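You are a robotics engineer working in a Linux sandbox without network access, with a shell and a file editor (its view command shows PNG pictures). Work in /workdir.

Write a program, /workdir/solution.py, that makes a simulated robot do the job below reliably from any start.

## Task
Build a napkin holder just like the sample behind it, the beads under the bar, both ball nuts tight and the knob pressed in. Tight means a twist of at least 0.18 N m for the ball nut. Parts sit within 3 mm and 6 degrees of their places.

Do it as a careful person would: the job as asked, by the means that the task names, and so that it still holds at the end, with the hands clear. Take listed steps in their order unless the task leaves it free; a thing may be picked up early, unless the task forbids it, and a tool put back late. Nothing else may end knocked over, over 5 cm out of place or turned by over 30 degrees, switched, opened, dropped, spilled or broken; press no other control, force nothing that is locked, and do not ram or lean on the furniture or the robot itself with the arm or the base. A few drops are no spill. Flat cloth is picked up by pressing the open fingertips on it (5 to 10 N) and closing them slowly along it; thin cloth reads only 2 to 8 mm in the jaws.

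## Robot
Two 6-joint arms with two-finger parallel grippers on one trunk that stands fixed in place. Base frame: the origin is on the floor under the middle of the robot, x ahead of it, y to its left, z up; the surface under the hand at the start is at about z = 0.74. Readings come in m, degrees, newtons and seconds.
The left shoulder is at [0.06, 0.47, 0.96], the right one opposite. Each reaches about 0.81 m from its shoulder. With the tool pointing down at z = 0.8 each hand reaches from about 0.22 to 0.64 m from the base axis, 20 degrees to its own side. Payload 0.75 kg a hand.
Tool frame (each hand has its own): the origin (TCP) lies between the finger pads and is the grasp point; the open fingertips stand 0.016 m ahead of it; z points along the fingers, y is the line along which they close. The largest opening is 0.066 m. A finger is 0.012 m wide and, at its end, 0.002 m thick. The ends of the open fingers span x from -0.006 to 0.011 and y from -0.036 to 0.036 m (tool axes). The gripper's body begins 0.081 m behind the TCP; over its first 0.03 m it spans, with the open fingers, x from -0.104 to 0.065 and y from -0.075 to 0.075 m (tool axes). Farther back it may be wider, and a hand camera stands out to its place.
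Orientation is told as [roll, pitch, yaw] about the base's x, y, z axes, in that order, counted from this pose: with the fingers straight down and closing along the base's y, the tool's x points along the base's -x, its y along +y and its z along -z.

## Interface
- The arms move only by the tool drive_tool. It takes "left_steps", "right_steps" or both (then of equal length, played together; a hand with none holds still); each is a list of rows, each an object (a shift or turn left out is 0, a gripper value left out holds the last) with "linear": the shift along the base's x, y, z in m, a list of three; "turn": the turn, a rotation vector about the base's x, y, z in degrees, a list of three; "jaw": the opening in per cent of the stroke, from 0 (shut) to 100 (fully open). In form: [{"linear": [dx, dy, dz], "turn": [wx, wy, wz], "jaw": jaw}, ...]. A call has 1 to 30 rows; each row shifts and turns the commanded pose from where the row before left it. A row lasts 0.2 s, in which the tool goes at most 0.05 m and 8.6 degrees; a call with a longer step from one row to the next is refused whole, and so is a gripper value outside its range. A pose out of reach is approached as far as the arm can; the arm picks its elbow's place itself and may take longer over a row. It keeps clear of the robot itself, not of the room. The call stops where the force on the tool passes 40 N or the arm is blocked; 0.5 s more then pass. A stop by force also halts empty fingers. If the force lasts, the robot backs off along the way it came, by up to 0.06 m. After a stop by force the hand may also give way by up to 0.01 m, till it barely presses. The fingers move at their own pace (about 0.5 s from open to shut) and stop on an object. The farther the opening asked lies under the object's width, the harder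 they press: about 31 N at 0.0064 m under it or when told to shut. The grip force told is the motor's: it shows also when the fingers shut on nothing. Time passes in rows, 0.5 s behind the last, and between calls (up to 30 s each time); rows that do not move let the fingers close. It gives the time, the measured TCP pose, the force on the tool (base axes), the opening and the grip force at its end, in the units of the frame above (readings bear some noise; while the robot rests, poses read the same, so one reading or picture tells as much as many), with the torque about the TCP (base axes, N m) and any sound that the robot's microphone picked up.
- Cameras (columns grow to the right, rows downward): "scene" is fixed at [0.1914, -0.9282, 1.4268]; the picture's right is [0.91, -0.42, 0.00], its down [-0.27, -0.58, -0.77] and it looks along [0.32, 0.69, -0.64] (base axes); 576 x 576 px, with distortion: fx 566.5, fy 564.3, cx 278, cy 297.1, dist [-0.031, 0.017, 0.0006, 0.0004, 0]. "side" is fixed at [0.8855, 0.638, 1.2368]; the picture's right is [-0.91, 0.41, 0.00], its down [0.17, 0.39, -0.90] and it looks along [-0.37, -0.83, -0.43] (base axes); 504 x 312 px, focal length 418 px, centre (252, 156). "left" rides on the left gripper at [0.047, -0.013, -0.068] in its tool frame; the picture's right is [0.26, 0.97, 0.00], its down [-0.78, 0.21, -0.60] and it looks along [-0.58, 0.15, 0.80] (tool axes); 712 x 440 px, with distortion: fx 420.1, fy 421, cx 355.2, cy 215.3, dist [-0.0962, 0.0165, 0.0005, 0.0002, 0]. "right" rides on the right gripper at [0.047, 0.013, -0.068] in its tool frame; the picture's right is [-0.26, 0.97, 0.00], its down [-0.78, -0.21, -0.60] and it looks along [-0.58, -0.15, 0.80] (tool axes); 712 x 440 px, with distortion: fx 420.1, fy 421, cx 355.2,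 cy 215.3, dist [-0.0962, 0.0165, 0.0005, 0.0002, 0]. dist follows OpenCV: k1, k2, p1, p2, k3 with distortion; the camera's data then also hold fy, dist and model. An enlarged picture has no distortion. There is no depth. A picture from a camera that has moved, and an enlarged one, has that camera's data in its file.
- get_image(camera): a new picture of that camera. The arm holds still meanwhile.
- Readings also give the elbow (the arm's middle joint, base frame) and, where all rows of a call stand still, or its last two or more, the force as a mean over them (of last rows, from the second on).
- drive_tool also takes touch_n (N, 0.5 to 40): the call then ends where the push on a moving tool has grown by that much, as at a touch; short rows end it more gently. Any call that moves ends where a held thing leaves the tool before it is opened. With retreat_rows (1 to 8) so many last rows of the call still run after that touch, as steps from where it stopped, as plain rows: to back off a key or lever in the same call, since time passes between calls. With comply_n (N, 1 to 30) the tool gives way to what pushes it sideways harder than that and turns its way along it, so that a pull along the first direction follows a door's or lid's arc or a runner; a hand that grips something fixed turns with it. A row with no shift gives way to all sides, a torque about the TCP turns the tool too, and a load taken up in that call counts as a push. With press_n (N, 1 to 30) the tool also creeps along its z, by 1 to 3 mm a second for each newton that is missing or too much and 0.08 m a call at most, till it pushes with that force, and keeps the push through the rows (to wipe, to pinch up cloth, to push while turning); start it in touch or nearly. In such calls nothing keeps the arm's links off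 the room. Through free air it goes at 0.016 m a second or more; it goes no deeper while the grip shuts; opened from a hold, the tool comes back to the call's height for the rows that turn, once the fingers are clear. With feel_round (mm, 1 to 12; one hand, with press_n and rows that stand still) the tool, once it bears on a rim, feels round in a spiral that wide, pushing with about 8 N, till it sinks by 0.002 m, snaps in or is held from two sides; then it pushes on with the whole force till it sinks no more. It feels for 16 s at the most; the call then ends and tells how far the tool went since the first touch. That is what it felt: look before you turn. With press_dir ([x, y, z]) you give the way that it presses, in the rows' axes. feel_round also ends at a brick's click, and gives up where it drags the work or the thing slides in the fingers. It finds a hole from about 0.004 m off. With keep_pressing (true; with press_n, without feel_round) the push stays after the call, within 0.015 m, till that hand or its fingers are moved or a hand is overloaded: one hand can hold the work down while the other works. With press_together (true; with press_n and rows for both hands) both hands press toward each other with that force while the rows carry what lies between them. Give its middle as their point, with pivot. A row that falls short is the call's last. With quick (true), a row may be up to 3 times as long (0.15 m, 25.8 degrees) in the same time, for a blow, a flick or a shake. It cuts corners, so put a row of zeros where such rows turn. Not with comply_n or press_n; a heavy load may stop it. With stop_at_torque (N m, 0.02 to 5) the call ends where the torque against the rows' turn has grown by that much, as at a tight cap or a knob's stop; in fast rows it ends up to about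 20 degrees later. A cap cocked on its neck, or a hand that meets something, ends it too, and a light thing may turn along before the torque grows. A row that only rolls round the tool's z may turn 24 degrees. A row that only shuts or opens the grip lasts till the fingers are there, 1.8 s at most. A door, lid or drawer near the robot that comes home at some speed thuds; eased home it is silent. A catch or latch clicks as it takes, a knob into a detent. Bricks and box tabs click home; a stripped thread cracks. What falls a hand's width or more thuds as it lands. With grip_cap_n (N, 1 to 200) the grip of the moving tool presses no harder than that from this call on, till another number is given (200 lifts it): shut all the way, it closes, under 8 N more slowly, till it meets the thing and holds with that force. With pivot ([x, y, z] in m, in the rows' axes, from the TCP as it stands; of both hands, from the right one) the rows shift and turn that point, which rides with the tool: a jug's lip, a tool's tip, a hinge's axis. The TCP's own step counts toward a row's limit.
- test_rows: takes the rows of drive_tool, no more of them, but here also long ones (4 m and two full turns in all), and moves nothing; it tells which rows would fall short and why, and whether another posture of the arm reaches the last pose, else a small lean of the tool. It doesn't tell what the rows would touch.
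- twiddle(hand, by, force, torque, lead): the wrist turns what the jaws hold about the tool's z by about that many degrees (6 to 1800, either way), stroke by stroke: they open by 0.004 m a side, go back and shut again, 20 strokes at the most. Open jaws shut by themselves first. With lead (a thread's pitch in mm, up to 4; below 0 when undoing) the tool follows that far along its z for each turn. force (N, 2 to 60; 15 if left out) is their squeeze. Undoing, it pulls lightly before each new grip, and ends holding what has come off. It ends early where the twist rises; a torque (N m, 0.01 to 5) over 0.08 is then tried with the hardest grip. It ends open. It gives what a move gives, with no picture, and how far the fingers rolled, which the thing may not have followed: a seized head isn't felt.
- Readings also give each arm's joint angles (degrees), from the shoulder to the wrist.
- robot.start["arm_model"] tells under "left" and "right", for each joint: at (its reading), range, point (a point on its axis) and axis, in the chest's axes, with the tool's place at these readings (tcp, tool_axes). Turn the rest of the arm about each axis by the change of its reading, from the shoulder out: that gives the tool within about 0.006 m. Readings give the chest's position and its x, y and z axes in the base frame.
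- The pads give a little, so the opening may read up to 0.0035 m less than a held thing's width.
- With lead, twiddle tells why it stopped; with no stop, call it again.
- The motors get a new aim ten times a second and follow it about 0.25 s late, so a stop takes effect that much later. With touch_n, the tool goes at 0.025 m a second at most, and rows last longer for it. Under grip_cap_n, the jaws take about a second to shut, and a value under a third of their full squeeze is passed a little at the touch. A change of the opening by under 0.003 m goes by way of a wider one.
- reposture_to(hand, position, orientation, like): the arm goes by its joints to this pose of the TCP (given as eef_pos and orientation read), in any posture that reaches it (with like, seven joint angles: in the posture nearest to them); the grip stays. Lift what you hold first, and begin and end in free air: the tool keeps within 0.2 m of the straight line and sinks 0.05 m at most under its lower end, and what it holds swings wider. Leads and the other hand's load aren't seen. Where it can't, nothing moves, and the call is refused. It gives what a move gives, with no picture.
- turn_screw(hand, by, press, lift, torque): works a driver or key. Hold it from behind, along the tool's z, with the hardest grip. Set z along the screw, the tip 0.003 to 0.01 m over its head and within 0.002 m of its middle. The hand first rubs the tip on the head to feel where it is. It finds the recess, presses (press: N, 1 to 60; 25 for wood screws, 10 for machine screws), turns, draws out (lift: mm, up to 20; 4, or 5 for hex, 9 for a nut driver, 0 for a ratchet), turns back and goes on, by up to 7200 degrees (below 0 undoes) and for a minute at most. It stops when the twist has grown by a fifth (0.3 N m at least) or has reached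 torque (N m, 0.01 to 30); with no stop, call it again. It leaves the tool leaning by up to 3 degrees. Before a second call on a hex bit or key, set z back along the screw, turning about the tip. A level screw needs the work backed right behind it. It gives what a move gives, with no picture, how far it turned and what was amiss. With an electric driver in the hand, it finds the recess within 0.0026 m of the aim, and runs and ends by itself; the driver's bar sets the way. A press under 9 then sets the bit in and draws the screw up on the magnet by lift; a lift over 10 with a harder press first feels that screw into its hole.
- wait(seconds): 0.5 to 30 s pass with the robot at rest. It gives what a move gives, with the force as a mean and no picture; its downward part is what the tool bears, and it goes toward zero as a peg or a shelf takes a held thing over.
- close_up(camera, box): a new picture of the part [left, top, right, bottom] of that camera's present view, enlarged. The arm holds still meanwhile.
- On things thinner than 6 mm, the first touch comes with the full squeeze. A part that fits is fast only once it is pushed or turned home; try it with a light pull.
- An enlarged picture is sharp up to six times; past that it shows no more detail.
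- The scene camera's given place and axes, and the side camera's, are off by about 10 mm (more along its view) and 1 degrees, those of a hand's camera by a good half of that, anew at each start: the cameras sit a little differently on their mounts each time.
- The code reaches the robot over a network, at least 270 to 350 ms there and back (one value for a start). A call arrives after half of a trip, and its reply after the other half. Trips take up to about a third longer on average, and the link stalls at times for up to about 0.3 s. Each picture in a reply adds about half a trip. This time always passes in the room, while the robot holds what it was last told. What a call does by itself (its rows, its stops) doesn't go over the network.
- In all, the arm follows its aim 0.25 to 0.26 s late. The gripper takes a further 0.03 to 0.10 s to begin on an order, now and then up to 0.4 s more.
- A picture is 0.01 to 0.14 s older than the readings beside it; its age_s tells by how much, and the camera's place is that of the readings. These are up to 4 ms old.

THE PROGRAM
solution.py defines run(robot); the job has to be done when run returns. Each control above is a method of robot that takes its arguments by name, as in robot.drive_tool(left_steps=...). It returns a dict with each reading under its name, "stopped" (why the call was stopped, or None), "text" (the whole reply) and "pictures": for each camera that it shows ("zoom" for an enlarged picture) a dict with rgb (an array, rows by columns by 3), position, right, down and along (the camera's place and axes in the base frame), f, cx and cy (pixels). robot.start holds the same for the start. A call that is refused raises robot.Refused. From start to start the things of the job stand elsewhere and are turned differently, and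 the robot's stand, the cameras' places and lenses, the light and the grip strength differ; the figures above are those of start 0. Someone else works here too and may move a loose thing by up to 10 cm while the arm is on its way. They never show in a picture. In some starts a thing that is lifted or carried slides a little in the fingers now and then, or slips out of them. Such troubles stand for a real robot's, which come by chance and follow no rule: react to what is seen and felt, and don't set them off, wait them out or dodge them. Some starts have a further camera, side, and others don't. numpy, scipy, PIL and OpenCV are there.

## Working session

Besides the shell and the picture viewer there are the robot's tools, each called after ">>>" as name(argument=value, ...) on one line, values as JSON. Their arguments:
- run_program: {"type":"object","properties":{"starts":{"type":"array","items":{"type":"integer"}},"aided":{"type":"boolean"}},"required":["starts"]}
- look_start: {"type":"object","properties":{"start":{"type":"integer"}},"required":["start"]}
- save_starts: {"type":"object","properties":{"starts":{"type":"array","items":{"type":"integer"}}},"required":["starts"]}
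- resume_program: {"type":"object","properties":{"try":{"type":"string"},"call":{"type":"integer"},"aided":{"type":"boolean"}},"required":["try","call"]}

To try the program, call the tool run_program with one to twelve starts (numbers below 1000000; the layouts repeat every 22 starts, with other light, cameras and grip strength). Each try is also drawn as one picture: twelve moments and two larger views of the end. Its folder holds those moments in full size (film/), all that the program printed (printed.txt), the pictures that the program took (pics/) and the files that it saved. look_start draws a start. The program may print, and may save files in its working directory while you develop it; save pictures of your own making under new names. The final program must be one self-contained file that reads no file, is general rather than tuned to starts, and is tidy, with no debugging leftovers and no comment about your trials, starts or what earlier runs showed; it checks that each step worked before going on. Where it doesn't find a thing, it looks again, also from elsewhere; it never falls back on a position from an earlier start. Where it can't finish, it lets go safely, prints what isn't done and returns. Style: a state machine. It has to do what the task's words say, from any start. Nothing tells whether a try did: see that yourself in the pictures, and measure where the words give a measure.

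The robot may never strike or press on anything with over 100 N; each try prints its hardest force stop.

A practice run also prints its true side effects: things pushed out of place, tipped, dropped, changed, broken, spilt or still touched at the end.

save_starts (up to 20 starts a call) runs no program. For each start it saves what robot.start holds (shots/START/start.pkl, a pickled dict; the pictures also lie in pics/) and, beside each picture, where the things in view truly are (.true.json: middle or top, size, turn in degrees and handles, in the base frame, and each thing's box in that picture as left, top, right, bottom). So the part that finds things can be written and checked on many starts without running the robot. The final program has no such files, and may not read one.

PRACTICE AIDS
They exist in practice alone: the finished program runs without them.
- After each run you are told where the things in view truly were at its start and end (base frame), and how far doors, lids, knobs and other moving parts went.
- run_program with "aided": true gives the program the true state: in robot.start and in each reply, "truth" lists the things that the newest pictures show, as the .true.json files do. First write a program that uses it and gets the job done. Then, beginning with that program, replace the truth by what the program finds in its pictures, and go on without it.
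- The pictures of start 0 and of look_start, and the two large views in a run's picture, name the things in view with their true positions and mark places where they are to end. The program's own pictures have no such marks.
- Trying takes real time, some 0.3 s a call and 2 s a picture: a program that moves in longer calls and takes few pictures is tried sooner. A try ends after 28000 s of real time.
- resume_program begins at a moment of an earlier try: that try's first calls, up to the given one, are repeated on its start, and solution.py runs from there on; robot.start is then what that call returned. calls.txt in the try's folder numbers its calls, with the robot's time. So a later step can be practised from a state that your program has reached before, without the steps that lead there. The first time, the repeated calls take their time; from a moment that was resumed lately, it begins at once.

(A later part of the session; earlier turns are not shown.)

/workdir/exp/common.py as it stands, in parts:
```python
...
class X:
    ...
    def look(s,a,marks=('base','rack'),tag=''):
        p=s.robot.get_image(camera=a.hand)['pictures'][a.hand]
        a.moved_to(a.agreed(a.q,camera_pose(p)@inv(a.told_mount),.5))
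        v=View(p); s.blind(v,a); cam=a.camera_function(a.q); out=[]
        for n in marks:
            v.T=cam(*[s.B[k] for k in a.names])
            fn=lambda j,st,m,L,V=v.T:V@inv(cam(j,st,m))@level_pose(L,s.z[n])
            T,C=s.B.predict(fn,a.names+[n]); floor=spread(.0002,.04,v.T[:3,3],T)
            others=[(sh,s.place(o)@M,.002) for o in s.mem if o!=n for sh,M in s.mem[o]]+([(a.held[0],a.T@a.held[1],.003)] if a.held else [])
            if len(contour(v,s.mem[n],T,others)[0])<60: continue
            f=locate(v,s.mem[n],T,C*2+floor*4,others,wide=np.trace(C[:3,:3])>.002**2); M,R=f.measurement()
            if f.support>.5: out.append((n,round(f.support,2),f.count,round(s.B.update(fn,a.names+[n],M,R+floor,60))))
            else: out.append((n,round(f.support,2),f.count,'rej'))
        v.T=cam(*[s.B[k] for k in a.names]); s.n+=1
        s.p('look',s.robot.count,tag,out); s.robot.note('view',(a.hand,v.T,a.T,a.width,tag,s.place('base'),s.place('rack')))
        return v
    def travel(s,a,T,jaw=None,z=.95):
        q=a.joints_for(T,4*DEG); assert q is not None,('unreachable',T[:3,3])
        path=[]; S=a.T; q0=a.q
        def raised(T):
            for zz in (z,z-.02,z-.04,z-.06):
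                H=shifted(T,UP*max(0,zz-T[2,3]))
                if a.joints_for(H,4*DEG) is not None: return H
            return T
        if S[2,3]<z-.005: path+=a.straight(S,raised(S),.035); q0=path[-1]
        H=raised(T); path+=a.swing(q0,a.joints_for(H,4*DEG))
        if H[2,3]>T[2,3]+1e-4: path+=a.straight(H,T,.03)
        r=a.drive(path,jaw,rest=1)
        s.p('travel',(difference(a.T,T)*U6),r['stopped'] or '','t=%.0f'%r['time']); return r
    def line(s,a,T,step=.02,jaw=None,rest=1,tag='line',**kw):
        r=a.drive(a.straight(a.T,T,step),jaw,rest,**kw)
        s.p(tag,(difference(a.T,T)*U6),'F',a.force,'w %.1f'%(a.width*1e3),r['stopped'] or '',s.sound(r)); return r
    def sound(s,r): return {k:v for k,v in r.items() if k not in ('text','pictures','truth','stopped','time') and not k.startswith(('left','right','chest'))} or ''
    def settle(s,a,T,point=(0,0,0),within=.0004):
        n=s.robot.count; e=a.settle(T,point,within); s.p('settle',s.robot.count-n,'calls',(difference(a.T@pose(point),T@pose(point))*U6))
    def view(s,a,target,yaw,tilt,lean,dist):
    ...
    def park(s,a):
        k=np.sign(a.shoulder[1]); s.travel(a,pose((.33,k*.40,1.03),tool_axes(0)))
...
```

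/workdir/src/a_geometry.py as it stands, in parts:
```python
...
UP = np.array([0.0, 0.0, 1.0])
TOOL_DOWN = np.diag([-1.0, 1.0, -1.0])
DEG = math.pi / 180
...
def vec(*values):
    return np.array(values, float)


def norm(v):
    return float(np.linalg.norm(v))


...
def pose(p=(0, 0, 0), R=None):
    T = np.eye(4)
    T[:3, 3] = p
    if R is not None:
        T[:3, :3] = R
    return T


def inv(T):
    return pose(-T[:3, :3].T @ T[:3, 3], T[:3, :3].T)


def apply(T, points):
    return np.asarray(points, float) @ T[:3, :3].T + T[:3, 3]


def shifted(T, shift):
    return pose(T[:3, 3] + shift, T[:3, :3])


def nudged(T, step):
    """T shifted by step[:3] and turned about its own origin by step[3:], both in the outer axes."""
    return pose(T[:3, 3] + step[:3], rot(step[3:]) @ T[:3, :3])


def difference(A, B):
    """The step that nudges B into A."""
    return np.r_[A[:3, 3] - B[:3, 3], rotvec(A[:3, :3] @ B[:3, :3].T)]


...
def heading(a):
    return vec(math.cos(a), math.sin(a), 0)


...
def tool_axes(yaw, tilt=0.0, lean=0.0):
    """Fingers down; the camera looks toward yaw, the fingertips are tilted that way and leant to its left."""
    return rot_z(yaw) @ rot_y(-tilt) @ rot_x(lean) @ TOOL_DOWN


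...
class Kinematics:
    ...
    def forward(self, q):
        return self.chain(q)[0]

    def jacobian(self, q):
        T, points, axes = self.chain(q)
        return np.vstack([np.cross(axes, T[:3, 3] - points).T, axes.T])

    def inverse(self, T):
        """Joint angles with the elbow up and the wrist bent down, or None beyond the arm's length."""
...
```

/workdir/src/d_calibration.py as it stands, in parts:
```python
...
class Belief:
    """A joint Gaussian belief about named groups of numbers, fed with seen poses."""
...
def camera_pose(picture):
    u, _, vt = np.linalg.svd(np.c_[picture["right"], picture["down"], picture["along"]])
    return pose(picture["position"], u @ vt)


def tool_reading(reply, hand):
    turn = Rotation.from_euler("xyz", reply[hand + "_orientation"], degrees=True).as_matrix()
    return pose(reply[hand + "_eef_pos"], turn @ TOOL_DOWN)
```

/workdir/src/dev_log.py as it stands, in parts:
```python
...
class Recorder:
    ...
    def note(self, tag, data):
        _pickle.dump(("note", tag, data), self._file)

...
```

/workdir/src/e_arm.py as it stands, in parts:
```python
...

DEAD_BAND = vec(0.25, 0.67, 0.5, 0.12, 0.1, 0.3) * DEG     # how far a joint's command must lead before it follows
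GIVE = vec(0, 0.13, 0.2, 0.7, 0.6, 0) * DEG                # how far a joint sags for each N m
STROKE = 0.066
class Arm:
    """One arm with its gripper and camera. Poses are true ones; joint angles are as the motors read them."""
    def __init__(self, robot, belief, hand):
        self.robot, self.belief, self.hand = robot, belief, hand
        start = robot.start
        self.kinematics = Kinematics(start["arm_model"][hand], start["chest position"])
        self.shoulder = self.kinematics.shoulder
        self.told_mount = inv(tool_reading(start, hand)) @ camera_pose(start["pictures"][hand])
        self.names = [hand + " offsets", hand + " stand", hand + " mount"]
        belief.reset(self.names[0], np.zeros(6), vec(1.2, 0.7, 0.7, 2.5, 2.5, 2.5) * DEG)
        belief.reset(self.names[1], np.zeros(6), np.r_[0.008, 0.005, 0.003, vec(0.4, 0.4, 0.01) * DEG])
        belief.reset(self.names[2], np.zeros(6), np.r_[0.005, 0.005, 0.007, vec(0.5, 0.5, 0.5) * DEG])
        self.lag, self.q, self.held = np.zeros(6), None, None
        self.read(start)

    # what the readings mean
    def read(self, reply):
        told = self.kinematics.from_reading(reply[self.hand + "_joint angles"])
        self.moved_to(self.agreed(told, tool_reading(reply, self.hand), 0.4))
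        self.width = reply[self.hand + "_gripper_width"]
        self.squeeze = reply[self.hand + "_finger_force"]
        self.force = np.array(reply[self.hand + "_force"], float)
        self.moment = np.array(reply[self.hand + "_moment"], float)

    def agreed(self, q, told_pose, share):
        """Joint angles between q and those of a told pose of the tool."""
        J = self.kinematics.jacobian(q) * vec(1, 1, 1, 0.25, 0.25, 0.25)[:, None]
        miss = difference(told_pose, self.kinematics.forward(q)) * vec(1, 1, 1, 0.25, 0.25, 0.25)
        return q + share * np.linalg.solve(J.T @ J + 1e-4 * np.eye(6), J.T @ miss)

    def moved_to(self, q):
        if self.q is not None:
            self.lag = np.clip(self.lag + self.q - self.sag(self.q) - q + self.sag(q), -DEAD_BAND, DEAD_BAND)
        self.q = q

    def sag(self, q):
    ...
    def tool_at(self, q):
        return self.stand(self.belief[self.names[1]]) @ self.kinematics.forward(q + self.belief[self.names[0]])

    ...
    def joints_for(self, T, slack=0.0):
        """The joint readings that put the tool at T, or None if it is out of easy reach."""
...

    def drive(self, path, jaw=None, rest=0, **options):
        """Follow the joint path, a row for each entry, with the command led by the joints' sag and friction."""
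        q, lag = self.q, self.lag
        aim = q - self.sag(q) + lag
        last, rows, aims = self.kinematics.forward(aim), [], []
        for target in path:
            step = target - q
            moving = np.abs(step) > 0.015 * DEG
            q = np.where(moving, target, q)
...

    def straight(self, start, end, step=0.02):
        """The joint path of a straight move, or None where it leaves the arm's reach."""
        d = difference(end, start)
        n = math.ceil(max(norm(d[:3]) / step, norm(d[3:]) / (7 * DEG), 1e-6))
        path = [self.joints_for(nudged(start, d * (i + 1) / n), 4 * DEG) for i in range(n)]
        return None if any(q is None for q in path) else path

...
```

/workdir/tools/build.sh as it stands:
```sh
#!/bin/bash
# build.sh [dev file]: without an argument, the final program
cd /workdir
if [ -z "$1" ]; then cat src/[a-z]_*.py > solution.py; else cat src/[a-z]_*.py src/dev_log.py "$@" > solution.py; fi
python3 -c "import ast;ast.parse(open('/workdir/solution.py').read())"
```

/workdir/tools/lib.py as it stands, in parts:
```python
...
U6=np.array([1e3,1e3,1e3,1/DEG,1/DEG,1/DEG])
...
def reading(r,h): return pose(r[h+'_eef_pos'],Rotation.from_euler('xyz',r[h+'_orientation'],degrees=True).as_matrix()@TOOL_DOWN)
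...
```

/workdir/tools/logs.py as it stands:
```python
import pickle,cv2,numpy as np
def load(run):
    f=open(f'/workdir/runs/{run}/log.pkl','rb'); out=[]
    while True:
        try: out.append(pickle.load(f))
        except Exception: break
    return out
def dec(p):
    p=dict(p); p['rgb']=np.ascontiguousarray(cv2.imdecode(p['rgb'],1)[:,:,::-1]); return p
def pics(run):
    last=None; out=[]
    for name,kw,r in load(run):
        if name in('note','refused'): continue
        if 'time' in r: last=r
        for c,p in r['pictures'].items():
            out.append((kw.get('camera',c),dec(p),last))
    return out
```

```bash
cd /workdir/tools; cat > t_j.py <<'E'
from lib import *
L=load('007_start6'); st=L[0][2]; h='right'
class Rb: start={**st,'pictures':{c:dec(p) for c,p in st['pictures'].items()}}
a=Arm(Rb,Belief(),h); K=a.kinematics
C=pose(reading(st,h)[:3,3]+UP*.0085,TOOL_DOWN); tag=''
np.set_printoptions(precision=2,formatter={'float':lambda v:'%5.2f'%v})
for name,kw,r in L[1:]:
    if name=='note': tag=r; continue
    for row in kw.get(h+'_steps',[]): C=nudged(C,np.r_[row.get('linear',[0,0,0]),np.array(row.get('turn',[0,0,0]))*DEG])
    a.read(r); c=K.inverse(C)
    print(tag.ljust(8),'%.1f'%r['time'],'lag',(c+a.sag(a.q)-a.q)/DEG,(difference(K.forward(a.q),C)*U6)[:3],'F',a.force)
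E
python3 t_j.py
```

```text
         2.6 lag [-0.47  0.39  1.33  0.01 -0.63 -0.30] [-1.18  3.68 -2.20] F [ 1.80  0.40  1.80]
wait     3.9 lag [-0.46  0.38  1.27  0.01 -0.66 -0.29] [-1.53  3.49 -2.62] F [ 0.30 -0.80  0.70]
wait     5.2 lag [-0.45  0.39  1.22  0.01 -0.61 -0.28] [-1.57  3.33 -2.82] F [ 1.00  0.70  1.30]
wait     6.5 lag [-0.44  0.31  1.24  0.00 -0.65 -0.21] [-1.65  3.28 -3.39] F [-0.10  0.40  0.90]
wait     7.8 lag [-0.44  0.31  1.14  0.00 -0.63 -0.20] [-1.96  3.09 -3.82] F [-1.50 -0.10  1.40]
zero     8.8 lag [-0.37  0.32  1.13  0.00 -0.62 -0.20] [-1.78  2.59 -3.86] F [-0.60  0.40 -0.20]
zero     9.8 lag [-0.37  0.32  1.11  0.00 -0.60 -0.20] [-1.82  2.55 -3.94] F [-0.70  0.90  2.20]
zero     10.9 lag [-0.36  0.29  1.14 -0.00 -0.65 -0.19] [-1.82  2.51 -3.98] F [-0.60  0.70  1.00]
zero     11.9 lag [-0.36  0.29  1.13 -0.00 -0.63 -0.18] [-1.82  2.47 -4.06] F [-1.10  0.30  0.80]
zero     12.9 lag [-0.35  0.30  1.12  0.00 -0.63 -0.18] [-1.82  2.39 -4.02] F [-0.30 -1.40  0.50]
zero     13.9 lag [-0.35  0.30  1.11  0.00 -0.62 -0.18] [-1.82  2.39 -4.10] F [-1.40 -0.20  0.70]
zero     14.9 lag [-0.35  0.30  1.11  0.00 -0.61 -0.17] [-1.82  2.35 -4.14] F [-0.20  0.30  1.10]
zero     15.9 lag [-0.34  0.28  1.07 -0.00 -0.66 -0.17] [-2.13  2.20 -4.48] F [-0.70 -0.10 -0.70]
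tiny     16.9 lag [-0.35  0.22  1.03 -0.00 -0.62 -0.17] [-2.25  2.23 -5.16] F [-1.30  0.10  0.50]
tiny     18.0 lag [-0.34  0.22  1.02 -0.00 -0.61 -0.17] [-2.25  2.19 -5.19] F [-0.30  0.50  0.80]
tiny     19.0 lag [-0.34  0.22  1.01 -0.00 -0.61 -0.17] [-2.25  2.15 -5.22] F [-0.60  0.00  0.60]
tiny     20.0 lag [-0.34  0.23  1.00 -0.00 -0.60 -0.17] [-2.29  2.15 -5.25] F [-0.60  0.60 -0.80]
tiny     21.0 lag [-0.34  0.23  0.99 -0.00 -0.59 -0.16] [-2.29  2.11 -5.28] F [-0.80  0.80  1.10]
tiny     22.0 lag [-0.34  0.20  1.03 -0.01 -0.64 -0.16] [-2.29  2.11 -5.31] F [-1.00 -0.80  0.60]
tiny     23.0 lag [-0.34  0.20  1.03 -0.01 -0.65 -0.16] [-2.29  2.11 -5.26] F [-0.90  0.30 -0.20]
tiny     24.0 lag [-0.34  0.20  1.03 -0.01 -0.64 -0.16] [-2.29  2.11 -5.29] F [-0.70 -0.20  0.50]
tiny     25.0 lag [-0.33  0.20  1.02 -0.01 -0.64 -0.16] [-2.29  2.07 -5.32] F [-1.60 -0.40 -0.40]
tiny     26.1 lag [-0.33  0.21  1.01 -0.01 -0.64 -0.16] [-2.33  2.07 -5.31] F [-1.00 -0.50  1.00]
tiny     27.1 lag [-0.33  0.21  1.01 -0.01 -0.63 -0.15] [-2.33  2.03 -5.34] F [-0.50  0.20 -0.10]
tiny     28.1 lag [-0.27  0.21  1.00 -0.01 -0.62 -0.15] [-2.15  1.57 -5.37] F [-0.60  0.30  0.00]
tiny     29.1 lag [-0.27  0.15  1.00 -0.01 -0.62 -0.15] [-2.19  1.56 -5.89] F [ 0.40 -0.10  1.00]
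tiny     30.2 lag [-0.27  0.12  1.03 -0.01 -0.66 -0.15] [-2.19  1.56 -5.96] F [-0.50 -0.50  0.10]
tiny     31.2 lag [-0.27  0.12  1.04 -0.01 -0.61 -0.15] [-1.99  1.63 -5.95] F [-0.10  0.20  0.50]
tiny     32.2 lag [-0.26  0.12  1.03 -0.01 -0.60 -0.09] [-1.99  1.59 -5.98] F [ 0.40  0.10  1.20]
zero     33.2 lag [-0.26  0.12  1.02 -0.01 -0.59 -0.09] [-1.99  1.59 -6.02] F [-0.70 -0.40  0.20]
zero     34.2 lag [-0.26  0.12  1.02 -0.01 -0.59 -0.09] [-1.99  1.59 -6.02] F [-1.40 -0.10  0.00]
zero     35.2 lag [-0.26  0.12  1.01 -0.01 -0.58 -0.08] [-1.99  1.55 -6.06] F [-0.20 -0.80  0.60]
tiny3    36.8 lag [-0.28  0.11  0.95  0.03 -0.58 -0.11] [-2.27  1.45 -6.39] F [-1.20  0.70  1.20]
tiny3    38.4 lag [-0.28  0.12  0.95  0.03 -0.59 -0.11] [-2.27  1.45 -6.38] F [-0.60 -0.40 -0.30]
tiny3    40.0 lag [-0.27  0.12  0.95  0.03 -0.58 -0.10] [-2.26  1.41 -6.41] F [-1.10  0.10  0.80]
tiny3    41.6 lag [-0.27  0.11  0.96  0.03 -0.58 -0.10] [-2.23  1.41 -6.44] F [-0.90  0.40  0.40]
tiny3    43.3 lag [-0.26  0.11  0.95  0.03 -0.57 -0.10] [-2.22  1.37 -6.47] F [-0.30 -0.20 -0.20]
tiny3    44.9 lag [-0.26  0.08  0.99  0.03 -0.63 -0.10] [-2.23  1.37 -6.46] F [ 0.00  0.00  0.50]
tiny3    46.5 lag [-0.26  0.08  0.99  0.03 -0.62 -0.10] [-2.23  1.37 -6.49] F [-1.60  0.00  0.20]
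tiny3    48.1 lag [-0.26  0.02  0.98  0.03 -0.62 -0.09] [-2.26  1.31 -7.02] F [-1.40  0.00  0.00]
tiny3    49.7 lag [-0.26  0.02  0.98  0.03 -0.62 -0.09] [-2.26  1.31 -7.01] F [-0.40  0.80 -0.50]
tiny3    51.3 lag [-0.26  0.02  0.98  0.03 -0.62 -0.09] [-2.26  1.31 -7.04] F [-0.20  0.20  0.00]
tiny3    53.0 lag [-0.25  0.02  0.98  0.03 -0.62 -0.09] [-2.26  1.27 -7.03] F [-1.10  0.60  0.30]
tiny3    54.6 lag [-0.25  0.02  0.97  0.03 -0.61 -0.09] [-2.26  1.27 -7.06] F [-0.80 -0.50  0.20]
mm       55.6 lag [-0.25  0.09  1.06  0.03 -0.73 -0.08] [-2.18  1.23 -6.06] F [ 1.10  0.00  0.30]
mm       56.6 lag [-0.25  0.14  1.18  0.04 -0.73 -0.08] [-1.63  1.43 -5.10] F [ 0.70 -0.80  1.00]
mm       57.6 lag [-0.25  0.19  1.28  0.03 -0.89 -0.08] [-1.63  1.43 -4.14] F [ 0.50  0.60  1.50]
mm       58.6 lag [-0.23  0.24  1.19 -0.00 -0.63 -0.06] [-1.24  1.60 -4.23] F [ 2.90  1.50  1.10]
mm       59.6 lag [-0.23  0.29  1.22  0.00 -0.62 -0.06] [-1.01  1.68 -3.66] F [ 1.70 -0.20  0.40]
mm       60.6 lag [-0.23  0.34  1.32  0.00 -0.77 -0.05] [-1.01  1.68 -2.74] F [-0.20  0.70  2.00]
mm       61.6 lag [-0.23  0.40  1.42  0.01 -0.73 -0.05] [-0.38  1.88 -1.74] F [ 1.30  0.90  1.70]
mm       62.6 lag [-0.23  0.44  1.35  0.00 -0.79 -0.05] [-0.90  1.66 -1.78] F [ 0.90  0.90  1.80]
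mm       63.6 lag [-0.23  0.48  1.25  0.00 -0.68 -0.05] [-0.95  1.67 -1.94] F [ 2.00  0.50  1.40]
mm       64.7 lag [-0.23  0.47  1.25  0.00 -0.77 -0.04] [-1.23  1.54 -2.02] F [ 0.00 -0.30  1.40]
mm       65.7 lag [-0.17  0.52  1.35  0.00 -0.82 -0.04] [-0.74  1.20 -1.10] F [-0.30 -0.50  1.30]
mm       66.7 lag [-0.16  0.38  1.47  0.00 -0.86 -0.04] [-0.39  1.28 -1.65] F [ 0.60  0.00  1.00]
mm       67.7 lag [-0.17  0.43  1.28  0.00 -0.73 -0.05] [-0.81  1.22 -2.15] F [ 1.30  1.10  1.80]
mm       68.7 lag [-0.17  0.49  1.36  0.00 -0.86 -0.04] [-0.85  1.18 -1.27] F [-0.80 -0.10  2.00]
mmtouch  69.7 lag [-0.16  0.46  1.44  0.00 -0.81 -0.03] [-0.31  1.32 -1.13] F [ 0.50  0.10  1.60]
mmtouch  70.7 lag [-0.17  0.53  1.33  0.00 -0.76  0.02] [-0.64  1.21 -1.16] F [-0.50  0.40  1.00]
mmtouch  71.7 lag [-0.17  0.45  1.38  0.00 -0.78  0.03] [-0.50  1.27 -1.52] F [-0.40  1.20  1.70]
mmtouch  72.8 lag [-0.16  0.44  1.44  0.00 -0.79  0.03] [-0.24  1.33 -1.33] F [ 0.30  0.20  1.60]
mmtouch  73.8 lag [-0.17  0.40  1.28  0.00 -0.59  0.02] [-0.40  1.37 -2.45] F [ 1.40 -0.40  2.90]
mmtouch  74.8 lag [-0.17  0.46  1.29  0.00 -0.72  0.02] [-0.73  1.22 -1.90] F [ 1.00  0.60  1.60]
mmtouch  75.8 lag [-0.15  0.52  1.19 -0.00 -0.66  0.04] [-0.92  1.02 -1.94] F [ 1.30  0.70  1.70]
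mmtouch  76.8 lag [-0.15  0.48  1.17 -0.00 -0.67  0.04] [-1.07  0.97 -2.29] F [ 0.40  0.70  2.10]
mmtouch  77.8 lag [-0.14  0.53  1.12 -0.00 -0.71  0.05] [-1.36  0.77 -2.11] F [ 1.70  0.60  1.90]
mmtouch  78.8 lag [-0.15  0.54  1.14 -0.00 -0.76  0.05] [-1.43  0.75 -1.98] F [ 0.00  1.00  1.50]
mmtouch  79.8 lag [-0.15  0.48  1.24  0.00 -0.64  0.05] [-0.62  1.12 -1.96] F [ 0.00 -0.10  2.20]
mmtouch  80.8 lag [-0.16  0.57  1.10  0.00 -0.59  0.04] [-1.06  0.97 -1.95] F [ 1.00 -0.30  1.10]
mmtouch  81.9 lag [-0.15  0.43  1.20 -0.00 -0.66  0.05] [-0.90  1.00 -2.54] F [ 0.50 -0.20  1.50]
mmtouch  82.9 lag [-0.15  0.48  1.23 -0.00 -0.73  0.06] [-0.95  0.96 -2.03] F [-0.10 -0.30  1.10]
mmcomply 83.9 lag [-0.15  0.45  1.32 -0.00 -0.79  0.06] [-0.74  1.05 -1.85] F [ 0.10  0.00  2.40]
mmcomply 84.9 lag [-0.15  0.40  1.40 -0.00 -0.65  0.05] [ 0.03  1.38 -1.90] F [ 0.70 -0.40  1.40]
mmcomply 85.9 lag [-0.16  0.47  1.30 -0.00 -0.72  0.05] [-0.65  1.19 -1.81] F [ 1.50 -0.30  2.00]
mmcomply 87.0 lag [-0.16  0.48  1.13 -0.00 -0.53  0.08] [-0.84  1.12 -2.54] F [ 1.20  1.50  0.70]
mmcomply 88.0 lag [-0.15  0.52  1.14 -0.00 -0.69  0.10] [-1.22  0.89 -2.11] F [ 0.10  0.40  0.80]
mmcomply 89.0 lag [-0.15  0.51  1.23 -0.01 -0.76  0.10] [-1.05  0.94 -1.77] F [ 0.20  0.20  1.40]
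mmcomply 90.0 lag [-0.16  0.44  1.36 -0.00 -0.72  0.09] [-0.36  1.27 -1.74] F [ 1.10 -0.60  1.30]
mmcomply 91.0 lag [-0.14  0.51  1.25 -0.01 -0.72  0.11] [-0.77  0.95 -1.73] F [ 1.20 -0.60  1.60]
mmcomply 92.0 lag [-0.15  0.48  1.24 -0.01 -0.75  0.11] [-0.94  0.96 -1.96] F [ 0.60  0.90  1.00]
mmcomply 93.0 lag [-0.15  0.47  1.28 -0.00 -0.68  0.10] [-0.54  1.13 -1.85] F [ 0.00  0.10  2.10]
mmcomply 94.0 lag [-0.15  0.53  1.16 -0.00 -0.61  0.10] [-0.87  1.01 -2.00] F [ 1.20 -0.30  1.50]
mmcomply 95.1 lag [-0.16  0.51  1.21 -0.01 -0.74  0.10] [-1.09  0.98 -1.90] F [-0.20  0.30  1.00]
up       96.5 lag [-0.16 -0.63 -0.17  0.04 -0.22 -0.01] [-5.67 -0.90 -18.18] F [-0.10  0.20 -2.00]
5x1      98.3 lag [-0.16 -0.42  0.59  0.05 -0.69 -0.01] [-3.87 -0.26 -12.59] F [ 0.80 -0.90 -0.10]
5x1      100.2 lag [-0.14 -0.17  1.19  0.03 -0.73  0.02] [-1.31  0.63 -7.59] F [ 3.70  0.80  0.60]
5x1      102.0 lag [-0.15  0.08  1.37  0.04 -0.75  0.01] [-0.58  0.98 -4.62] F [ 2.30  1.40  1.70]
5x1      103.8 lag [-0.17  0.32  1.15  0.04 -0.69 -0.01] [-1.27  0.87 -3.70] F [ 1.90  0.50  1.50]
5x1      105.6 lag [-0.14  0.55  1.24  0.01 -0.74  0.04] [-0.88  0.87 -1.37] F [ 1.10  0.00  1.90]
5x1      107.4 lag [-0.15  0.46  1.38  0.01 -0.75  0.04] [-0.34  1.15 -1.44] F [ 1.60  1.20  1.10]
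5x1      109.2 lag [-0.14  0.53  1.38  0.00 -0.76  0.05] [-0.31  1.10 -0.85] F [ 1.30  0.90  2.30]
5x1      111.0 lag [-0.15  0.35  1.28 -0.00 -0.75  0.05] [-0.90  1.00 -2.84] F [ 0.80 -1.20  1.40]
5x1      112.8 lag [-0.15  0.50  1.32  0.00 -0.73  0.09] [-0.53  1.12 -1.46] F [ 0.50  0.50  1.40]
5x1      114.7 lag [-0.15  0.38  1.32 -0.00 -0.56  0.09] [-0.07  1.30 -2.40] F [ 1.50  0.50  2.20]
5x1      116.5 lag [-0.15  0.45  1.34 -0.01 -0.81  0.10] [-0.72  1.07 -1.74] F [ 0.10  0.50  1.60]
5x1      118.3 lag [-0.14  0.50  1.38 -0.00 -0.74  0.12] [-0.21  1.17 -1.16] F [ 1.00 -0.30  0.70]
up       119.7 lag [-0.15 -0.80 -0.01  0.04 -0.22 -0.01] [-5.00 -0.68 -18.72] F [ 0.20  1.20 -2.60]
1x5      120.7 lag [-0.14 -0.59  0.75  0.01 -0.58  0.01] [-2.87  0.12 -13.18] F [ 4.30  1.30 -0.10]
1x5      121.7 lag [-0.14 -0.37  1.21  0.02 -0.75  0.02] [-1.40  0.65 -9.14] F [ 4.40  1.40  1.10]
1x5      122.7 lag [-0.15 -0.13  1.59  0.04 -0.93  0.01] [-0.25  1.10 -5.20] F [ 3.00  1.40  1.80]
1x5      123.7 lag [-0.16  0.16  1.34  0.04 -0.76  0.00] [-0.75  0.98 -4.16] F [ 2.00  1.00  1.60]
1x5      124.8 lag [-0.14  0.40  1.13  0.00 -0.70  0.04] [-1.35  0.73 -3.18] F [ 1.50  0.50  2.90]
1x5      125.8 lag [-0.14  0.47  1.46  0.01 -0.84  0.04] [-0.26  1.14 -0.94] F [ 0.80  0.40  2.20]
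1x5      126.8 lag [-0.15  0.54  1.45  0.00 -0.84  0.04] [-0.26  1.21 -0.43] F [-0.20  0.00  2.10]
1x5      127.8 lag [-0.14  0.47  1.39  0.00 -0.77  0.09] [-0.32  1.13 -1.37] F [ 0.50  0.60  1.70]
1x5      128.8 lag [-0.14  0.47  1.43  0.00 -0.81  0.10] [-0.27  1.15 -1.12] F [ 0.70 -0.10  1.20]
1x5      129.8 lag [-0.14  0.32  1.51 -0.00 -0.74  0.10] [ 0.22  1.35 -2.02] F [ 0.60 -0.30  1.10]
1x5      130.9 lag [-0.14  0.44  1.56 -0.00 -0.85  0.11] [ 0.24  1.34 -0.80] F [ 0.50  0.40  2.70]
1x5      131.9 lag [-0.15  0.51  1.29 -0.00 -0.72  0.10] [-0.63  1.14 -1.49] F [ 0.60  0.40  0.30]
wait     134.7 lag [-0.15  0.49  1.28 -0.01 -0.74  0.11] [-0.71  1.06 -1.69] F [ 0.80  0.30  1.30]
wait     137.5 lag [-0.13  0.40  1.21 -0.01 -0.73  0.12] [-1.12  0.79 -2.80] F [ 0.10 -1.10  1.20]
wait     140.3 lag [-0.13  0.41  1.09 -0.01 -0.69  0.12] [-1.54  0.63 -3.29] F [-0.30  0.10  1.10]
wait     143.1 lag [-0.14  0.40  1.08 -0.01 -0.71  0.12] [-1.70  0.59 -3.41] F [-0.60  1.00  1.90]
```

```bash
cd /workdir; cat > exp/e2.py <<'E'
def run(robot):
    robot=Recorder(robot); x=X(robot); R=x.R
    T=pose((.5,-.3,.93),tool_axes(.35,.35)); x.travel(R,T,z=.9)
    def do(tag,rows,n,**kw):
        for i in range(n):
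            robot.note('tag',tag)
            robot.drive_tool(right_steps=rows(i),**kw)
    do('tinyturn',lambda i:[{'turn':[0,0,1e-3]},{}],6)
    do('z.2',lambda i:[{'turn':[0,0,.2]},{}],8)
    do('x+-.5',lambda i:[{'turn':[.5*(-1)**i,0,0]},{}],8)
    do('y+-.5',lambda i:[{'turn':[0,.5*(-1)**i,0]},{}],8)
    do('ly+-3',lambda i:[{'linear':[0,.003*(-1)**i,0]},{}],8)
    do('lz+-12',lambda i:[{'linear':[0,0,.012*(-1)**i]},{}],10)
    do('lz+-12s',lambda i:[{'linear':[0,0,.003*(-1)**i]}]*4+[{}],10)
    do('ly.5',lambda i:[{'linear':[0,.0005,0]},{}],14)
E
tools/build.sh exp/common.py exp/e2.py
```

```text
(no output)
```

>>> run_program(starts=[6])

```text
start 6: the program ran to its end; ended at 96 s after 73 calls; force stops 0; side effects: none; picture: runs/008_start6/film.png
truly, at the start (base frame, m): holder base middle [0.406, -0.067, 0.796], turned 84.0 degrees; teal bead middle [0.288, 0.305, 0.762], turned -123.0 degrees; teal bead middle [0.306, 0.263, 0.762], turned -90.0 degrees; teal weight bar middle [0.476, -0.313, 0.762], turned -89.0 degrees; name plate middle [0.521, 0.235, 0.774], turned -90.0 degrees; dark spindle middle [0.451, 0.319, 0.786], turned -90.0 degrees; dark spindle middle [0.451, 0.151, 0.786], turned -90.0 degrees; dark spindle middle [0.381, 0.263, 0.786], turned -90.0 degrees; dark spindle middle [0.381, 0.207, 0.786], turned -90.0 degrees; pale spindle middle [0.451, 0.263, 0.786], turned -90.0 degrees; pale spindle middle [0.451, 0.207, 0.786], turned -90.0 degrees; pale spindle middle [0.381, 0.319, 0.786], turned -90.0 degrees; pale spindle middle [0.381, 0.151, 0.786], turned -90.0 degrees; top rail middle [0.561, -0.342, 0.755], turned -55.0 degrees; top rail middle [0.349, -0.385, 0.762], turned 74.0 degrees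; brass collar middle [0.29, -0.006, 0.744], turned -122.0 degrees
truly, at the end (base frame, m): holder base middle [0.406, -0.067, 0.796], turned 84.0 degrees; teal bead middle [0.288, 0.305, 0.762], turned -123.0 degrees; teal bead middle [0.306, 0.263, 0.762], turned -90.0 degrees; teal weight bar middle [0.476, -0.313, 0.762], turned -89.0 degrees; name plate middle [0.521, 0.235, 0.774], turned -90.0 degrees; dark spindle middle [0.451, 0.319, 0.786], turned -90.0 degrees; dark spindle middle [0.451, 0.151, 0.786], turned -90.0 degrees; dark spindle middle [0.381, 0.263, 0.786], turned -90.0 degrees; dark spindle middle [0.381, 0.207, 0.786], turned -90.0 degrees; pale spindle middle [0.451, 0.263, 0.786], turned -90.0 degrees; pale spindle middle [0.451, 0.207, 0.786], turned -90.0 degrees; pale spindle middle [0.381, 0.319, 0.786], turned -90.0 degrees; pale spindle middle [0.381, 0.151, 0.786], turned -90.0 degrees; top rail middle [0.561, -0.342, 0.755], turned -55.0 degrees; top rail middle [0.349, -0.385, 0.762], turned 74.0 degrees; brass collar middle [0.29, -0.006, 0.744], turned -122.0 degrees
```

```bash
cd /workdir/tools; sed -i 's/007_start6/008_start6/' t_j.py; python3 t_j.py | cut -c1-82
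```

```text
         2.6 lag [-0.39 -0.82  1.20 -0.12 -0.69 -0.16] [-2.36  2.81 -12.29] F [ 5.
tinyturn 3.8 lag [-0.38 -0.81  1.21 -0.20 -0.70 -0.04] [-2.41  2.96 -12.25] F [ 4.
tinyturn 5.0 lag [-0.37 -0.80  1.19 -0.21 -0.69 -0.03] [-2.45  2.88 -12.25] F [ 4.
tinyturn 6.2 lag [-0.37 -0.73  1.12 -0.21 -0.69 -0.03] [-2.76  2.73 -12.12] F [ 4.
tinyturn 7.5 lag [-0.37 -0.73  1.11 -0.19 -0.63 -0.08] [-2.58  2.76 -12.05] F [ 2.
tinyturn 8.7 lag [-0.37 -0.72  1.10 -0.19 -0.62 -0.08] [-2.62  2.72 -12.05] F [ 3.
tinyturn 9.9 lag [-0.34 -0.70  1.07 -0.20 -0.61  0.02] [-2.66  2.48 -12.05] F [ 3.
z.2      11.1 lag [-0.36 -0.69  0.99 -0.12 -0.51  0.19] [-2.70  2.44 -12.29] F [ 4
z.2      12.3 lag [-0.39 -0.62  0.99 -0.00 -0.52 -0.11] [-2.71  2.37 -11.76] F [ 4
z.2      13.5 lag [-0.26 -0.62  0.90 -0.43 -0.33  0.64] [-2.59  2.48 -12.07] F [ 5
z.2      14.7 lag [-0.28 -0.61  0.88 -0.38 -0.32  0.46] [-2.67  2.40 -12.07] F [ 4
z.2      15.9 lag [-0.31 -0.60  0.87 -0.25 -0.32  0.16] [-2.71  2.36 -12.07] F [ 4
z.2      17.1 lag [-0.35 -0.54  0.80 -0.11 -0.32  0.33] [-2.98  2.22 -11.94] F [ 3
z.2      18.4 lag [-0.38 -0.54  0.81  0.01 -0.33  0.03] [-2.98  2.18 -11.90] F [ 3
z.2      19.6 lag [-0.35 -0.53  0.81  0.13 -0.34 -0.27] [-2.80  1.68 -11.86] F [ 2
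x+-.5    20.8 lag [-0.25 -0.60  0.95 -0.35 -0.40  0.48] [-2.39  2.20 -11.63] F [ 2
x+-.5    22.0 lag [-0.04 -0.50  0.77 -0.94 -0.13  1.02] [-2.38  1.94 -11.59] F [ 2
x+-.5    23.2 lag [-0.25 -0.58  0.94 -0.22 -0.40  0.50] [-2.38  1.90 -11.55] F [ 2
x+-.5    24.4 lag [-0.02 -0.44  0.71 -0.79 -0.39  1.06] [-3.26  1.03 -11.80] F [ 0
x+-.5    25.6 lag [-0.19 -0.53  0.90 -0.33 -0.61  0.66] [-3.09  1.38 -11.64] F [ 2
x+-.5    26.9 lag [ 0.04 -0.45  0.73 -0.97 -0.35  1.22] [-3.00  1.04 -11.64] F [ 2
x+-.5    28.1 lag [-0.19 -0.52  0.89 -0.14 -0.61  0.68] [-2.99  0.90 -11.60] F [ 2
x+-.5    29.3 lag [ 0.03 -0.43  0.72 -0.84 -0.36  1.16] [-2.99  0.86 -11.56] F [ 2
y+-.5    30.5 lag [-0.05 -0.19  0.25 -0.14 -0.12  0.56] [-4.10 -0.77 -12.12] F [-0
y+-.5    31.7 lag [ 0.04 -0.41  0.71 -0.42 -0.82  0.77] [-4.06 -0.77 -12.04] F [-0
y+-.5    32.9 lag [-0.04 -0.13  0.35 -0.08 -0.15  0.50] [-3.63 -0.79 -11.11] F [-1
y+-.5    34.1 lag [ 0.04 -0.32  0.76 -0.36 -0.81  0.71] [-3.63 -0.79 -10.95] F [ 0
y+-.5    35.3 lag [-0.05 -0.11  0.35 -0.08 -0.14  0.50] [-3.59 -0.75 -10.87] F [ 0
y+-.5    36.5 lag [ 0.05 -0.33  0.81 -0.57 -0.64  0.74] [-3.09 -0.04 -10.57] F [ 1
y+-.5    37.7 lag [-0.05 -0.10  0.36 -0.17 -0.11  0.48] [-3.56 -0.41 -10.75] F [ 0
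y+-.5    39.0 lag [ 0.07 -0.33  0.81 -0.18 -0.54  0.77] [-2.37 -1.02 -10.42] F [ 1
ly+-3    40.2 lag [ 0.35 -0.14  0.55 -0.08 -0.47  0.78] [-2.42 -3.82 -10.37] F [ 0
ly+-3    41.4 lag [-0.05 -0.31  0.78  0.12 -0.49  0.26] [-2.42 -0.82 -10.37] F [ 0
ly+-3    42.6 lag [ 0.35 -0.12  0.52 -0.08 -0.42  0.77] [-2.42 -3.78 -10.33] F [ 0
ly+-3    43.8 lag [-0.12 -0.30  0.78  0.03 -0.51  0.23] [-2.73 -0.06 -10.29] F [ 0
ly+-3    45.0 lag [ 0.24 -0.11  0.52 -0.04 -0.43  0.60] [-2.71 -3.08 -10.25] F [-1
ly+-3    46.2 lag [-0.16 -0.30  0.87  0.15 -0.52  0.14] [-2.37  0.07 -9.85] F [ 0.
ly+-3    47.4 lag [ 0.25 -0.11  0.60 -0.06 -0.45  0.66] [-2.37 -2.93 -9.81] F [-2.
ly+-3    48.7 lag [-0.15 -0.32  0.91  0.04 -0.62  0.14] [-2.49  0.22 -9.81] F [ 0.
lz+-12   49.9 lag [-0.14 -0.79  0.13  0.06 -0.41  0.13] [-5.62 -1.09 -18.10] F [-0
lz+-12   51.1 lag [-0.15  0.07  1.09  0.04 -0.61  0.14] [-1.47  0.61 -5.59] F [ 2.
lz+-12   52.3 lag [-0.15 -0.74 -0.05  0.06 -0.34  0.12] [-6.31 -1.24 -18.71] F [-0
lz+-12   53.5 lag [-0.15  0.16  1.19  0.04 -0.70  0.14] [-1.25  0.74 -4.33] F [ 2.
lz+-12   54.7 lag [-0.15 -0.66  0.03  0.04 -0.34  0.23] [-5.86 -1.08 -17.58] F [-0
lz+-12   56.0 lag [-0.15  0.16  1.13  0.02 -0.54  0.25] [-1.06  0.85 -4.51] F [ 1.
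lz+-12   57.2 lag [-0.15 -0.66  0.23  0.04 -0.44  0.23] [-5.21 -0.80 -16.45] F [-1
lz+-12   58.4 lag [-0.15  0.16  1.22  0.02 -0.73  0.24] [-1.21  0.82 -4.21] F [ 2.
lz+-12   59.7 lag [-0.14 -0.66  0.02  0.04 -0.39  0.24] [-6.09 -1.19 -17.65] F [-0
lz+-12   60.9 lag [-0.15  0.18  1.09  0.02 -0.53  0.32] [-1.18  0.77 -4.50] F [ 0.
lz+-12s  62.7 lag [-0.15 -0.65  0.20  0.04 -0.31  0.29] [-4.99 -0.73 -16.46] F [-1
lz+-12s  64.5 lag [-0.14  0.17  1.21  0.02 -0.74  0.32] [-1.21  0.70 -4.13] F [ 1.
lz+-12s  66.3 lag [-0.14 -0.63  0.11  0.04 -0.31  0.31] [-5.37 -0.97 -16.82] F [-0
lz+-12s  68.2 lag [-0.15  0.20  1.12  0.02 -0.63  0.31] [-1.36  0.74 -4.38] F [ 2.
lz+-12s  70.0 lag [-0.13 -0.55  0.16  0.03 -0.28  0.31] [-4.97 -0.84 -15.81] F [-2
lz+-12s  71.8 lag [-0.12  0.25  1.41  0.01 -0.81  0.34] [-0.42  0.91 -2.38] F [ 2.
lz+-12s  73.6 lag [-0.13 -0.58  0.34  0.03 -0.43  0.31] [-4.58 -0.68 -15.16] F [-1
lz+-12s  75.4 lag [-0.13  0.25  1.34  0.01 -0.74  0.34] [-0.53  0.91 -2.75] F [ 1.
lz+-12s  77.2 lag [-0.14 -0.56  0.33  0.04 -0.39  0.30] [-4.54 -0.60 -15.08] F [-2
lz+-12s  79.0 lag [-0.12  0.25  1.33  0.00 -0.72  0.35] [-0.53  0.83 -2.83] F [ 1.
ly.5     80.2 lag [-0.06  0.28  1.25 -0.03 -0.68  0.43] [-0.61  0.33 -2.95] F [ 0.
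ly.5     81.4 lag [ 0.01  0.31  1.15 -0.06 -0.71  0.52] [-1.03 -0.33 -3.36] F [ 1.
ly.5     82.7 lag [ 0.08  0.29  1.07 -0.10 -0.67  0.60] [-1.13 -0.88 -3.97] F [ 0.
ly.5     83.8 lag [ 0.12  0.32  1.01 -0.07 -0.64  0.62] [-1.17 -1.38 -4.05] F [ 0.
ly.5     85.1 lag [ 0.20  0.33  0.98 -0.10 -0.66  0.72] [-1.17 -1.92 -4.17] F [ 0.
ly.5     86.3 lag [ 0.27  0.35  0.87 -0.08 -0.63  0.75] [-1.41 -2.71 -4.61] F [-2.
ly.5     87.5 lag [ 0.33  0.39  0.81 -0.11 -0.61  0.83] [-1.45 -3.17 -4.65] F [-0.
ly.5     88.7 lag [ 0.27  0.40  0.75 -0.09 -0.51  0.66] [-1.56 -2.78 -4.74] F [-1.
ly.5     89.9 lag [ 0.23  0.43  0.71 -0.05 -0.49  0.63] [-1.76 -2.64 -4.78] F [-1.
ly.5     91.1 lag [ 0.29  0.45  0.67 -0.08 -0.47  0.65] [-1.76 -3.10 -4.82] F [-1.
ly.5     92.3 lag [ 0.27  0.43  0.62 -0.10 -0.46  0.63] [-2.09 -2.95 -5.27] F [-1.
ly.5     93.5 lag [ 0.33  0.46  0.57 -0.13 -0.44  0.71] [-2.09 -3.41 -5.31] F [ 0.
ly.5     94.8 lag [ 0.29  0.39  0.51 -0.08 -0.41  0.68] [-2.39 -3.32 -6.20] F [-2.
ly.5     96.0 lag [ 0.29  0.42  0.47 -0.11 -0.40  0.70] [-2.53 -3.32 -6.20] F [-1.
```

```bash
cd /workdir; python3 - <<'E'
p='src/e_arm.py'; s=open(p).read()
s=s.replace('''DEAD_BAND = vec(0.25, 0.67, 0.5, 0.12, 0.1, 0.3) * DEG     # how far a joint's command must lead before it follows
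''','''DEAD_BAND = vec(0.27, 0.65, 0.6, 0.1, 0.2, 0.3) * DEG       # how far a joint's command must lead before it follows
RUN_UP = vec(0.9, 1.9, 2.0, 0.5, 0.9, 1.6) * DEG           # a swing of the command that surely crosses that band
''')
s=s.replace('''        self.lag, self.q, self.held = np.zeros(6), None, None
        self.read(start)
''','''        self.held = None
        self.read(start)
        self.aim = self.q - self.sag(self.q)
        self.planned = self.q
''')
s=s.replace('''        self.moved_to(self.agreed(told, tool_reading(reply, self.hand), 0.4))''','''        self.q = self.agreed(told, tool_reading(reply, self.hand), 0.4)''')
a=s.index('    def moved_to'); b=s.index('    def sag')
s=s[:a]+s[b:]
a=s.index('    def drive'); b=s.index('    def straight')
s=s[:a]+'''    def send(self, aims, jaw=None, rest=0, **options):
        """Command these joint angles, a row for each."""
        last, rows = self.kinematics.forward(self.aim), []
        for aim in aims:
            T = self.kinematics.forward(aim)
            d = difference(T, last)
            pieces = math.ceil(max(norm(d[:3]) / 0.049, norm(d[3:]) / (8.5 * DEG), 1e-6))
            rows += [{"linear": (d[:3] / pieces).tolist(), "turn": (d[3:] / pieces / DEG).tolist()} for _ in range(pieces)]
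            last, self.aim = T, aim
        rows += [{} for _ in range(rest if rows else max(rest, 1))]
        if jaw is not None:
            rows[0]["jaw"] = float(np.clip(jaw / STROKE * 100, 0, 100))
        for first in range(0, len(rows), 30):
            reply = self.robot.drive_tool(**{self.hand + "_steps": rows[first:first + 30]}, **options)
            self.read(reply)
            if reply["stopped"]:
                break
        if reply["stopped"] or "press_n" in options:
            self.lose_aim()
        return reply

    def lose_aim(self):
        """After the robot has changed its command by itself, tell it from how hard the tool is pushed."""
        self.planned = self.q
        self.aim = self.q - self.sag(self.q) - GIVE * 1.4 * (self.kinematics.jacobian(self.q)[:3].T @ self.force)

    def drive(self, path, jaw=None, rest=0, free=True, run_up=None, **options):
        """Follow a joint path, the command leading by the joints' sag and friction.

        With run_up, each joint comes to its last angle from the side that those signs give. A move that is not free
        may end short, with the command pressing on."""
        q = self.planned
        lag = np.clip(self.aim - q + self.sag(q), -DEAD_BAND, DEAD_BAND)
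        aims = []
        for target in path:
            lag = np.clip(lag + 12 * np.where(np.abs(target - q) > 0.02 * DEG, target - q, 0), -DEAD_BAND, DEAD_BAND)
            q = target
            aims.append(q - self.sag(q) + lag)
        if run_up is not None:
            lag = run_up * DEAD_BAND
            end = q - self.sag(q) + lag
            aims[-1:] = [end - run_up * RUN_UP, end - run_up * RUN_UP, end - run_up * RUN_UP * 0.5, end]
        self.planned = q
        reply = self.send(aims, jaw, rest, **options)
        if free and path and not reply["stopped"]:
            self.planned = self.q
            self.aim = self.q - self.sag(self.q) + np.clip(lag + q - self.q, -DEAD_BAND, DEAD_BAND) if run_up is None \\
                else self.q - self.sag(self.q) + lag
        return reply

'''+s[b:]
a=s.index('    def settle')
s=s[:a]+'''    def sides(self, q, direction):
        """The way in which each joint turns as the tool goes on in that direction."""
        rates = np.linalg.solve(self.kinematics.jacobian(q), np.r_[direction, 0, 0, 0])
        return np.where(rates > -0.3, 1.0, -1.0)

    def settle(self, T, direction, point=(0, 0, 0), within=0.0005, tries=3):
        """Bring that point of the tool so near its place at T, ready to go on in the direction; tells how near it got."""
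        target = self.joints_for(T, 4 * DEG)
        for _ in range(tries):
            self.drive([target], rest=1, run_up=self.sides(target, direction))
            miss = apply(self.T, point) - apply(T, point)
            miss = norm(miss - 0.7 * direction * (miss @ direction))
            if miss < within:
                break
        return miss
'''
open(p,'w').write(s)
p='exp/common.py'; s=open(p).read()
s=s.replace("a.moved_to(a.agreed(a.q,camera_pose(p)@inv(a.told_mount),.5))","a.q=a.agreed(a.q,camera_pose(p)@inv(a.told_mount),.5)")
s=s.replace("def travel(s,a,T,jaw=None,z=.95):","def travel(s,a,T,jaw=None,z=.95,ready=False):").replace("r=a.drive(path,jaw,rest=1)","r=a.drive(path,jaw,rest=1,run_up=a.sides(q,-UP) if ready else None)")
s=s.replace("a.drive(a.straight(a.T,T,step),jaw,rest,**kw)","a.drive(a.straight(a.tool_at(a.planned),T,step),jaw,rest,**kw)")
s=s.replace("e=a.settle(T,point,within)","e=a.settle(T,-UP,point,within)")
open(p,'w').write(s)
E
cat > exp/e2.py <<'E'
def run(robot):
    robot=Recorder(robot); x=X(robot); R=x.R; rng=np.random.default_rng(0); x.park(x.L)
    for i in range(12):
        hd=rng.uniform(0,.6); d=rng.uniform(.4,.66); tilt=(0 if d<.55 else 30)*DEG
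        T=pose(R.shoulder*vec(1,1,0)+heading(hd)*d+UP*.90,tool_axes(hd+rng.uniform(-1,1)*(1.5 if tilt==0 else .3),tilt))
        if R.joints_for(T) is None or R.joints_for(shifted(T,-UP*.02)) is None: continue
        x.travel(R,T,z=.93,ready=True)
        for k in range(3): R.settle(T,-UP,tries=1); x.p('   s',difference(R.T@pose((0,0,.05)),T@pose((0,0,.05)))*U6)
        for k in (1,2):
            T2=shifted(T,-UP*.006*k); R.drive(R.straight(R.tool_at(R.planned),T2,.0031),free=False); x.p('   d',difference(R.T@pose((0,0,.05)),T2@pose((0,0,.05)))*U6)
E
tools/build.sh exp/common.py exp/e2.py
```

```text
(no output)
```

>>> run_program(starts=[6], aided=true)

```text
start 6: the program ran to its end; ended at 152 s after 73 calls; force stops 0; side effects: none; picture: runs/009_start6/film.png
truly, at the start (base frame, m): holder base middle [0.406, -0.067, 0.796], turned 84.0 degrees; teal bead middle [0.288, 0.305, 0.762], turned -123.0 degrees; teal bead middle [0.306, 0.263, 0.762], turned -90.0 degrees; teal weight bar middle [0.476, -0.313, 0.762], turned -89.0 degrees; name plate middle [0.521, 0.235, 0.774], turned -90.0 degrees; dark spindle middle [0.451, 0.319, 0.786], turned -90.0 degrees; dark spindle middle [0.451, 0.151, 0.786], turned -90.0 degrees; dark spindle middle [0.381, 0.263, 0.786], turned -90.0 degrees; dark spindle middle [0.381, 0.207, 0.786], turned -90.0 degrees; pale spindle middle [0.451, 0.263, 0.786], turned -90.0 degrees; pale spindle middle [0.451, 0.207, 0.786], turned -90.0 degrees; pale spindle middle [0.381, 0.319, 0.786], turned -90.0 degrees; pale spindle middle [0.381, 0.151, 0.786], turned -90.0 degrees; top rail middle [0.561, -0.342, 0.755], turned -55.0 degrees; top rail middle [0.349, -0.385, 0.762], turned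 74.0 degrees; brass collar middle [0.29, -0.006, 0.744], turned -122.0 degrees
truly, at the end (base frame, m): holder base middle [0.406, -0.067, 0.796], turned 84.0 degrees; teal bead middle [0.288, 0.305, 0.762], turned -123.0 degrees; teal bead middle [0.306, 0.263, 0.762], turned -90.0 degrees; teal weight bar middle [0.476, -0.313, 0.762], turned -89.0 degrees; name plate middle [0.521, 0.235, 0.774], turned -90.0 degrees; dark spindle middle [0.451, 0.319, 0.786], turned -90.0 degrees; dark spindle middle [0.451, 0.151, 0.786], turned -90.0 degrees; dark spindle middle [0.381, 0.263, 0.786], turned -90.0 degrees; dark spindle middle [0.381, 0.207, 0.786], turned -90.0 degrees; pale spindle middle [0.451, 0.263, 0.786], turned -90.0 degrees; pale spindle middle [0.451, 0.207, 0.786], turned -90.0 degrees; pale spindle middle [0.381, 0.319, 0.786], turned -90.0 degrees; pale spindle middle [0.381, 0.151, 0.786], turned -90.0 degrees; top rail middle [0.561, -0.342, 0.755], turned -55.0 degrees; top rail middle [0.349, -0.385, 0.762], turned 74.0 degrees; brass collar middle [0.29, -0.006, 0.744], turned -122.0 degrees
```

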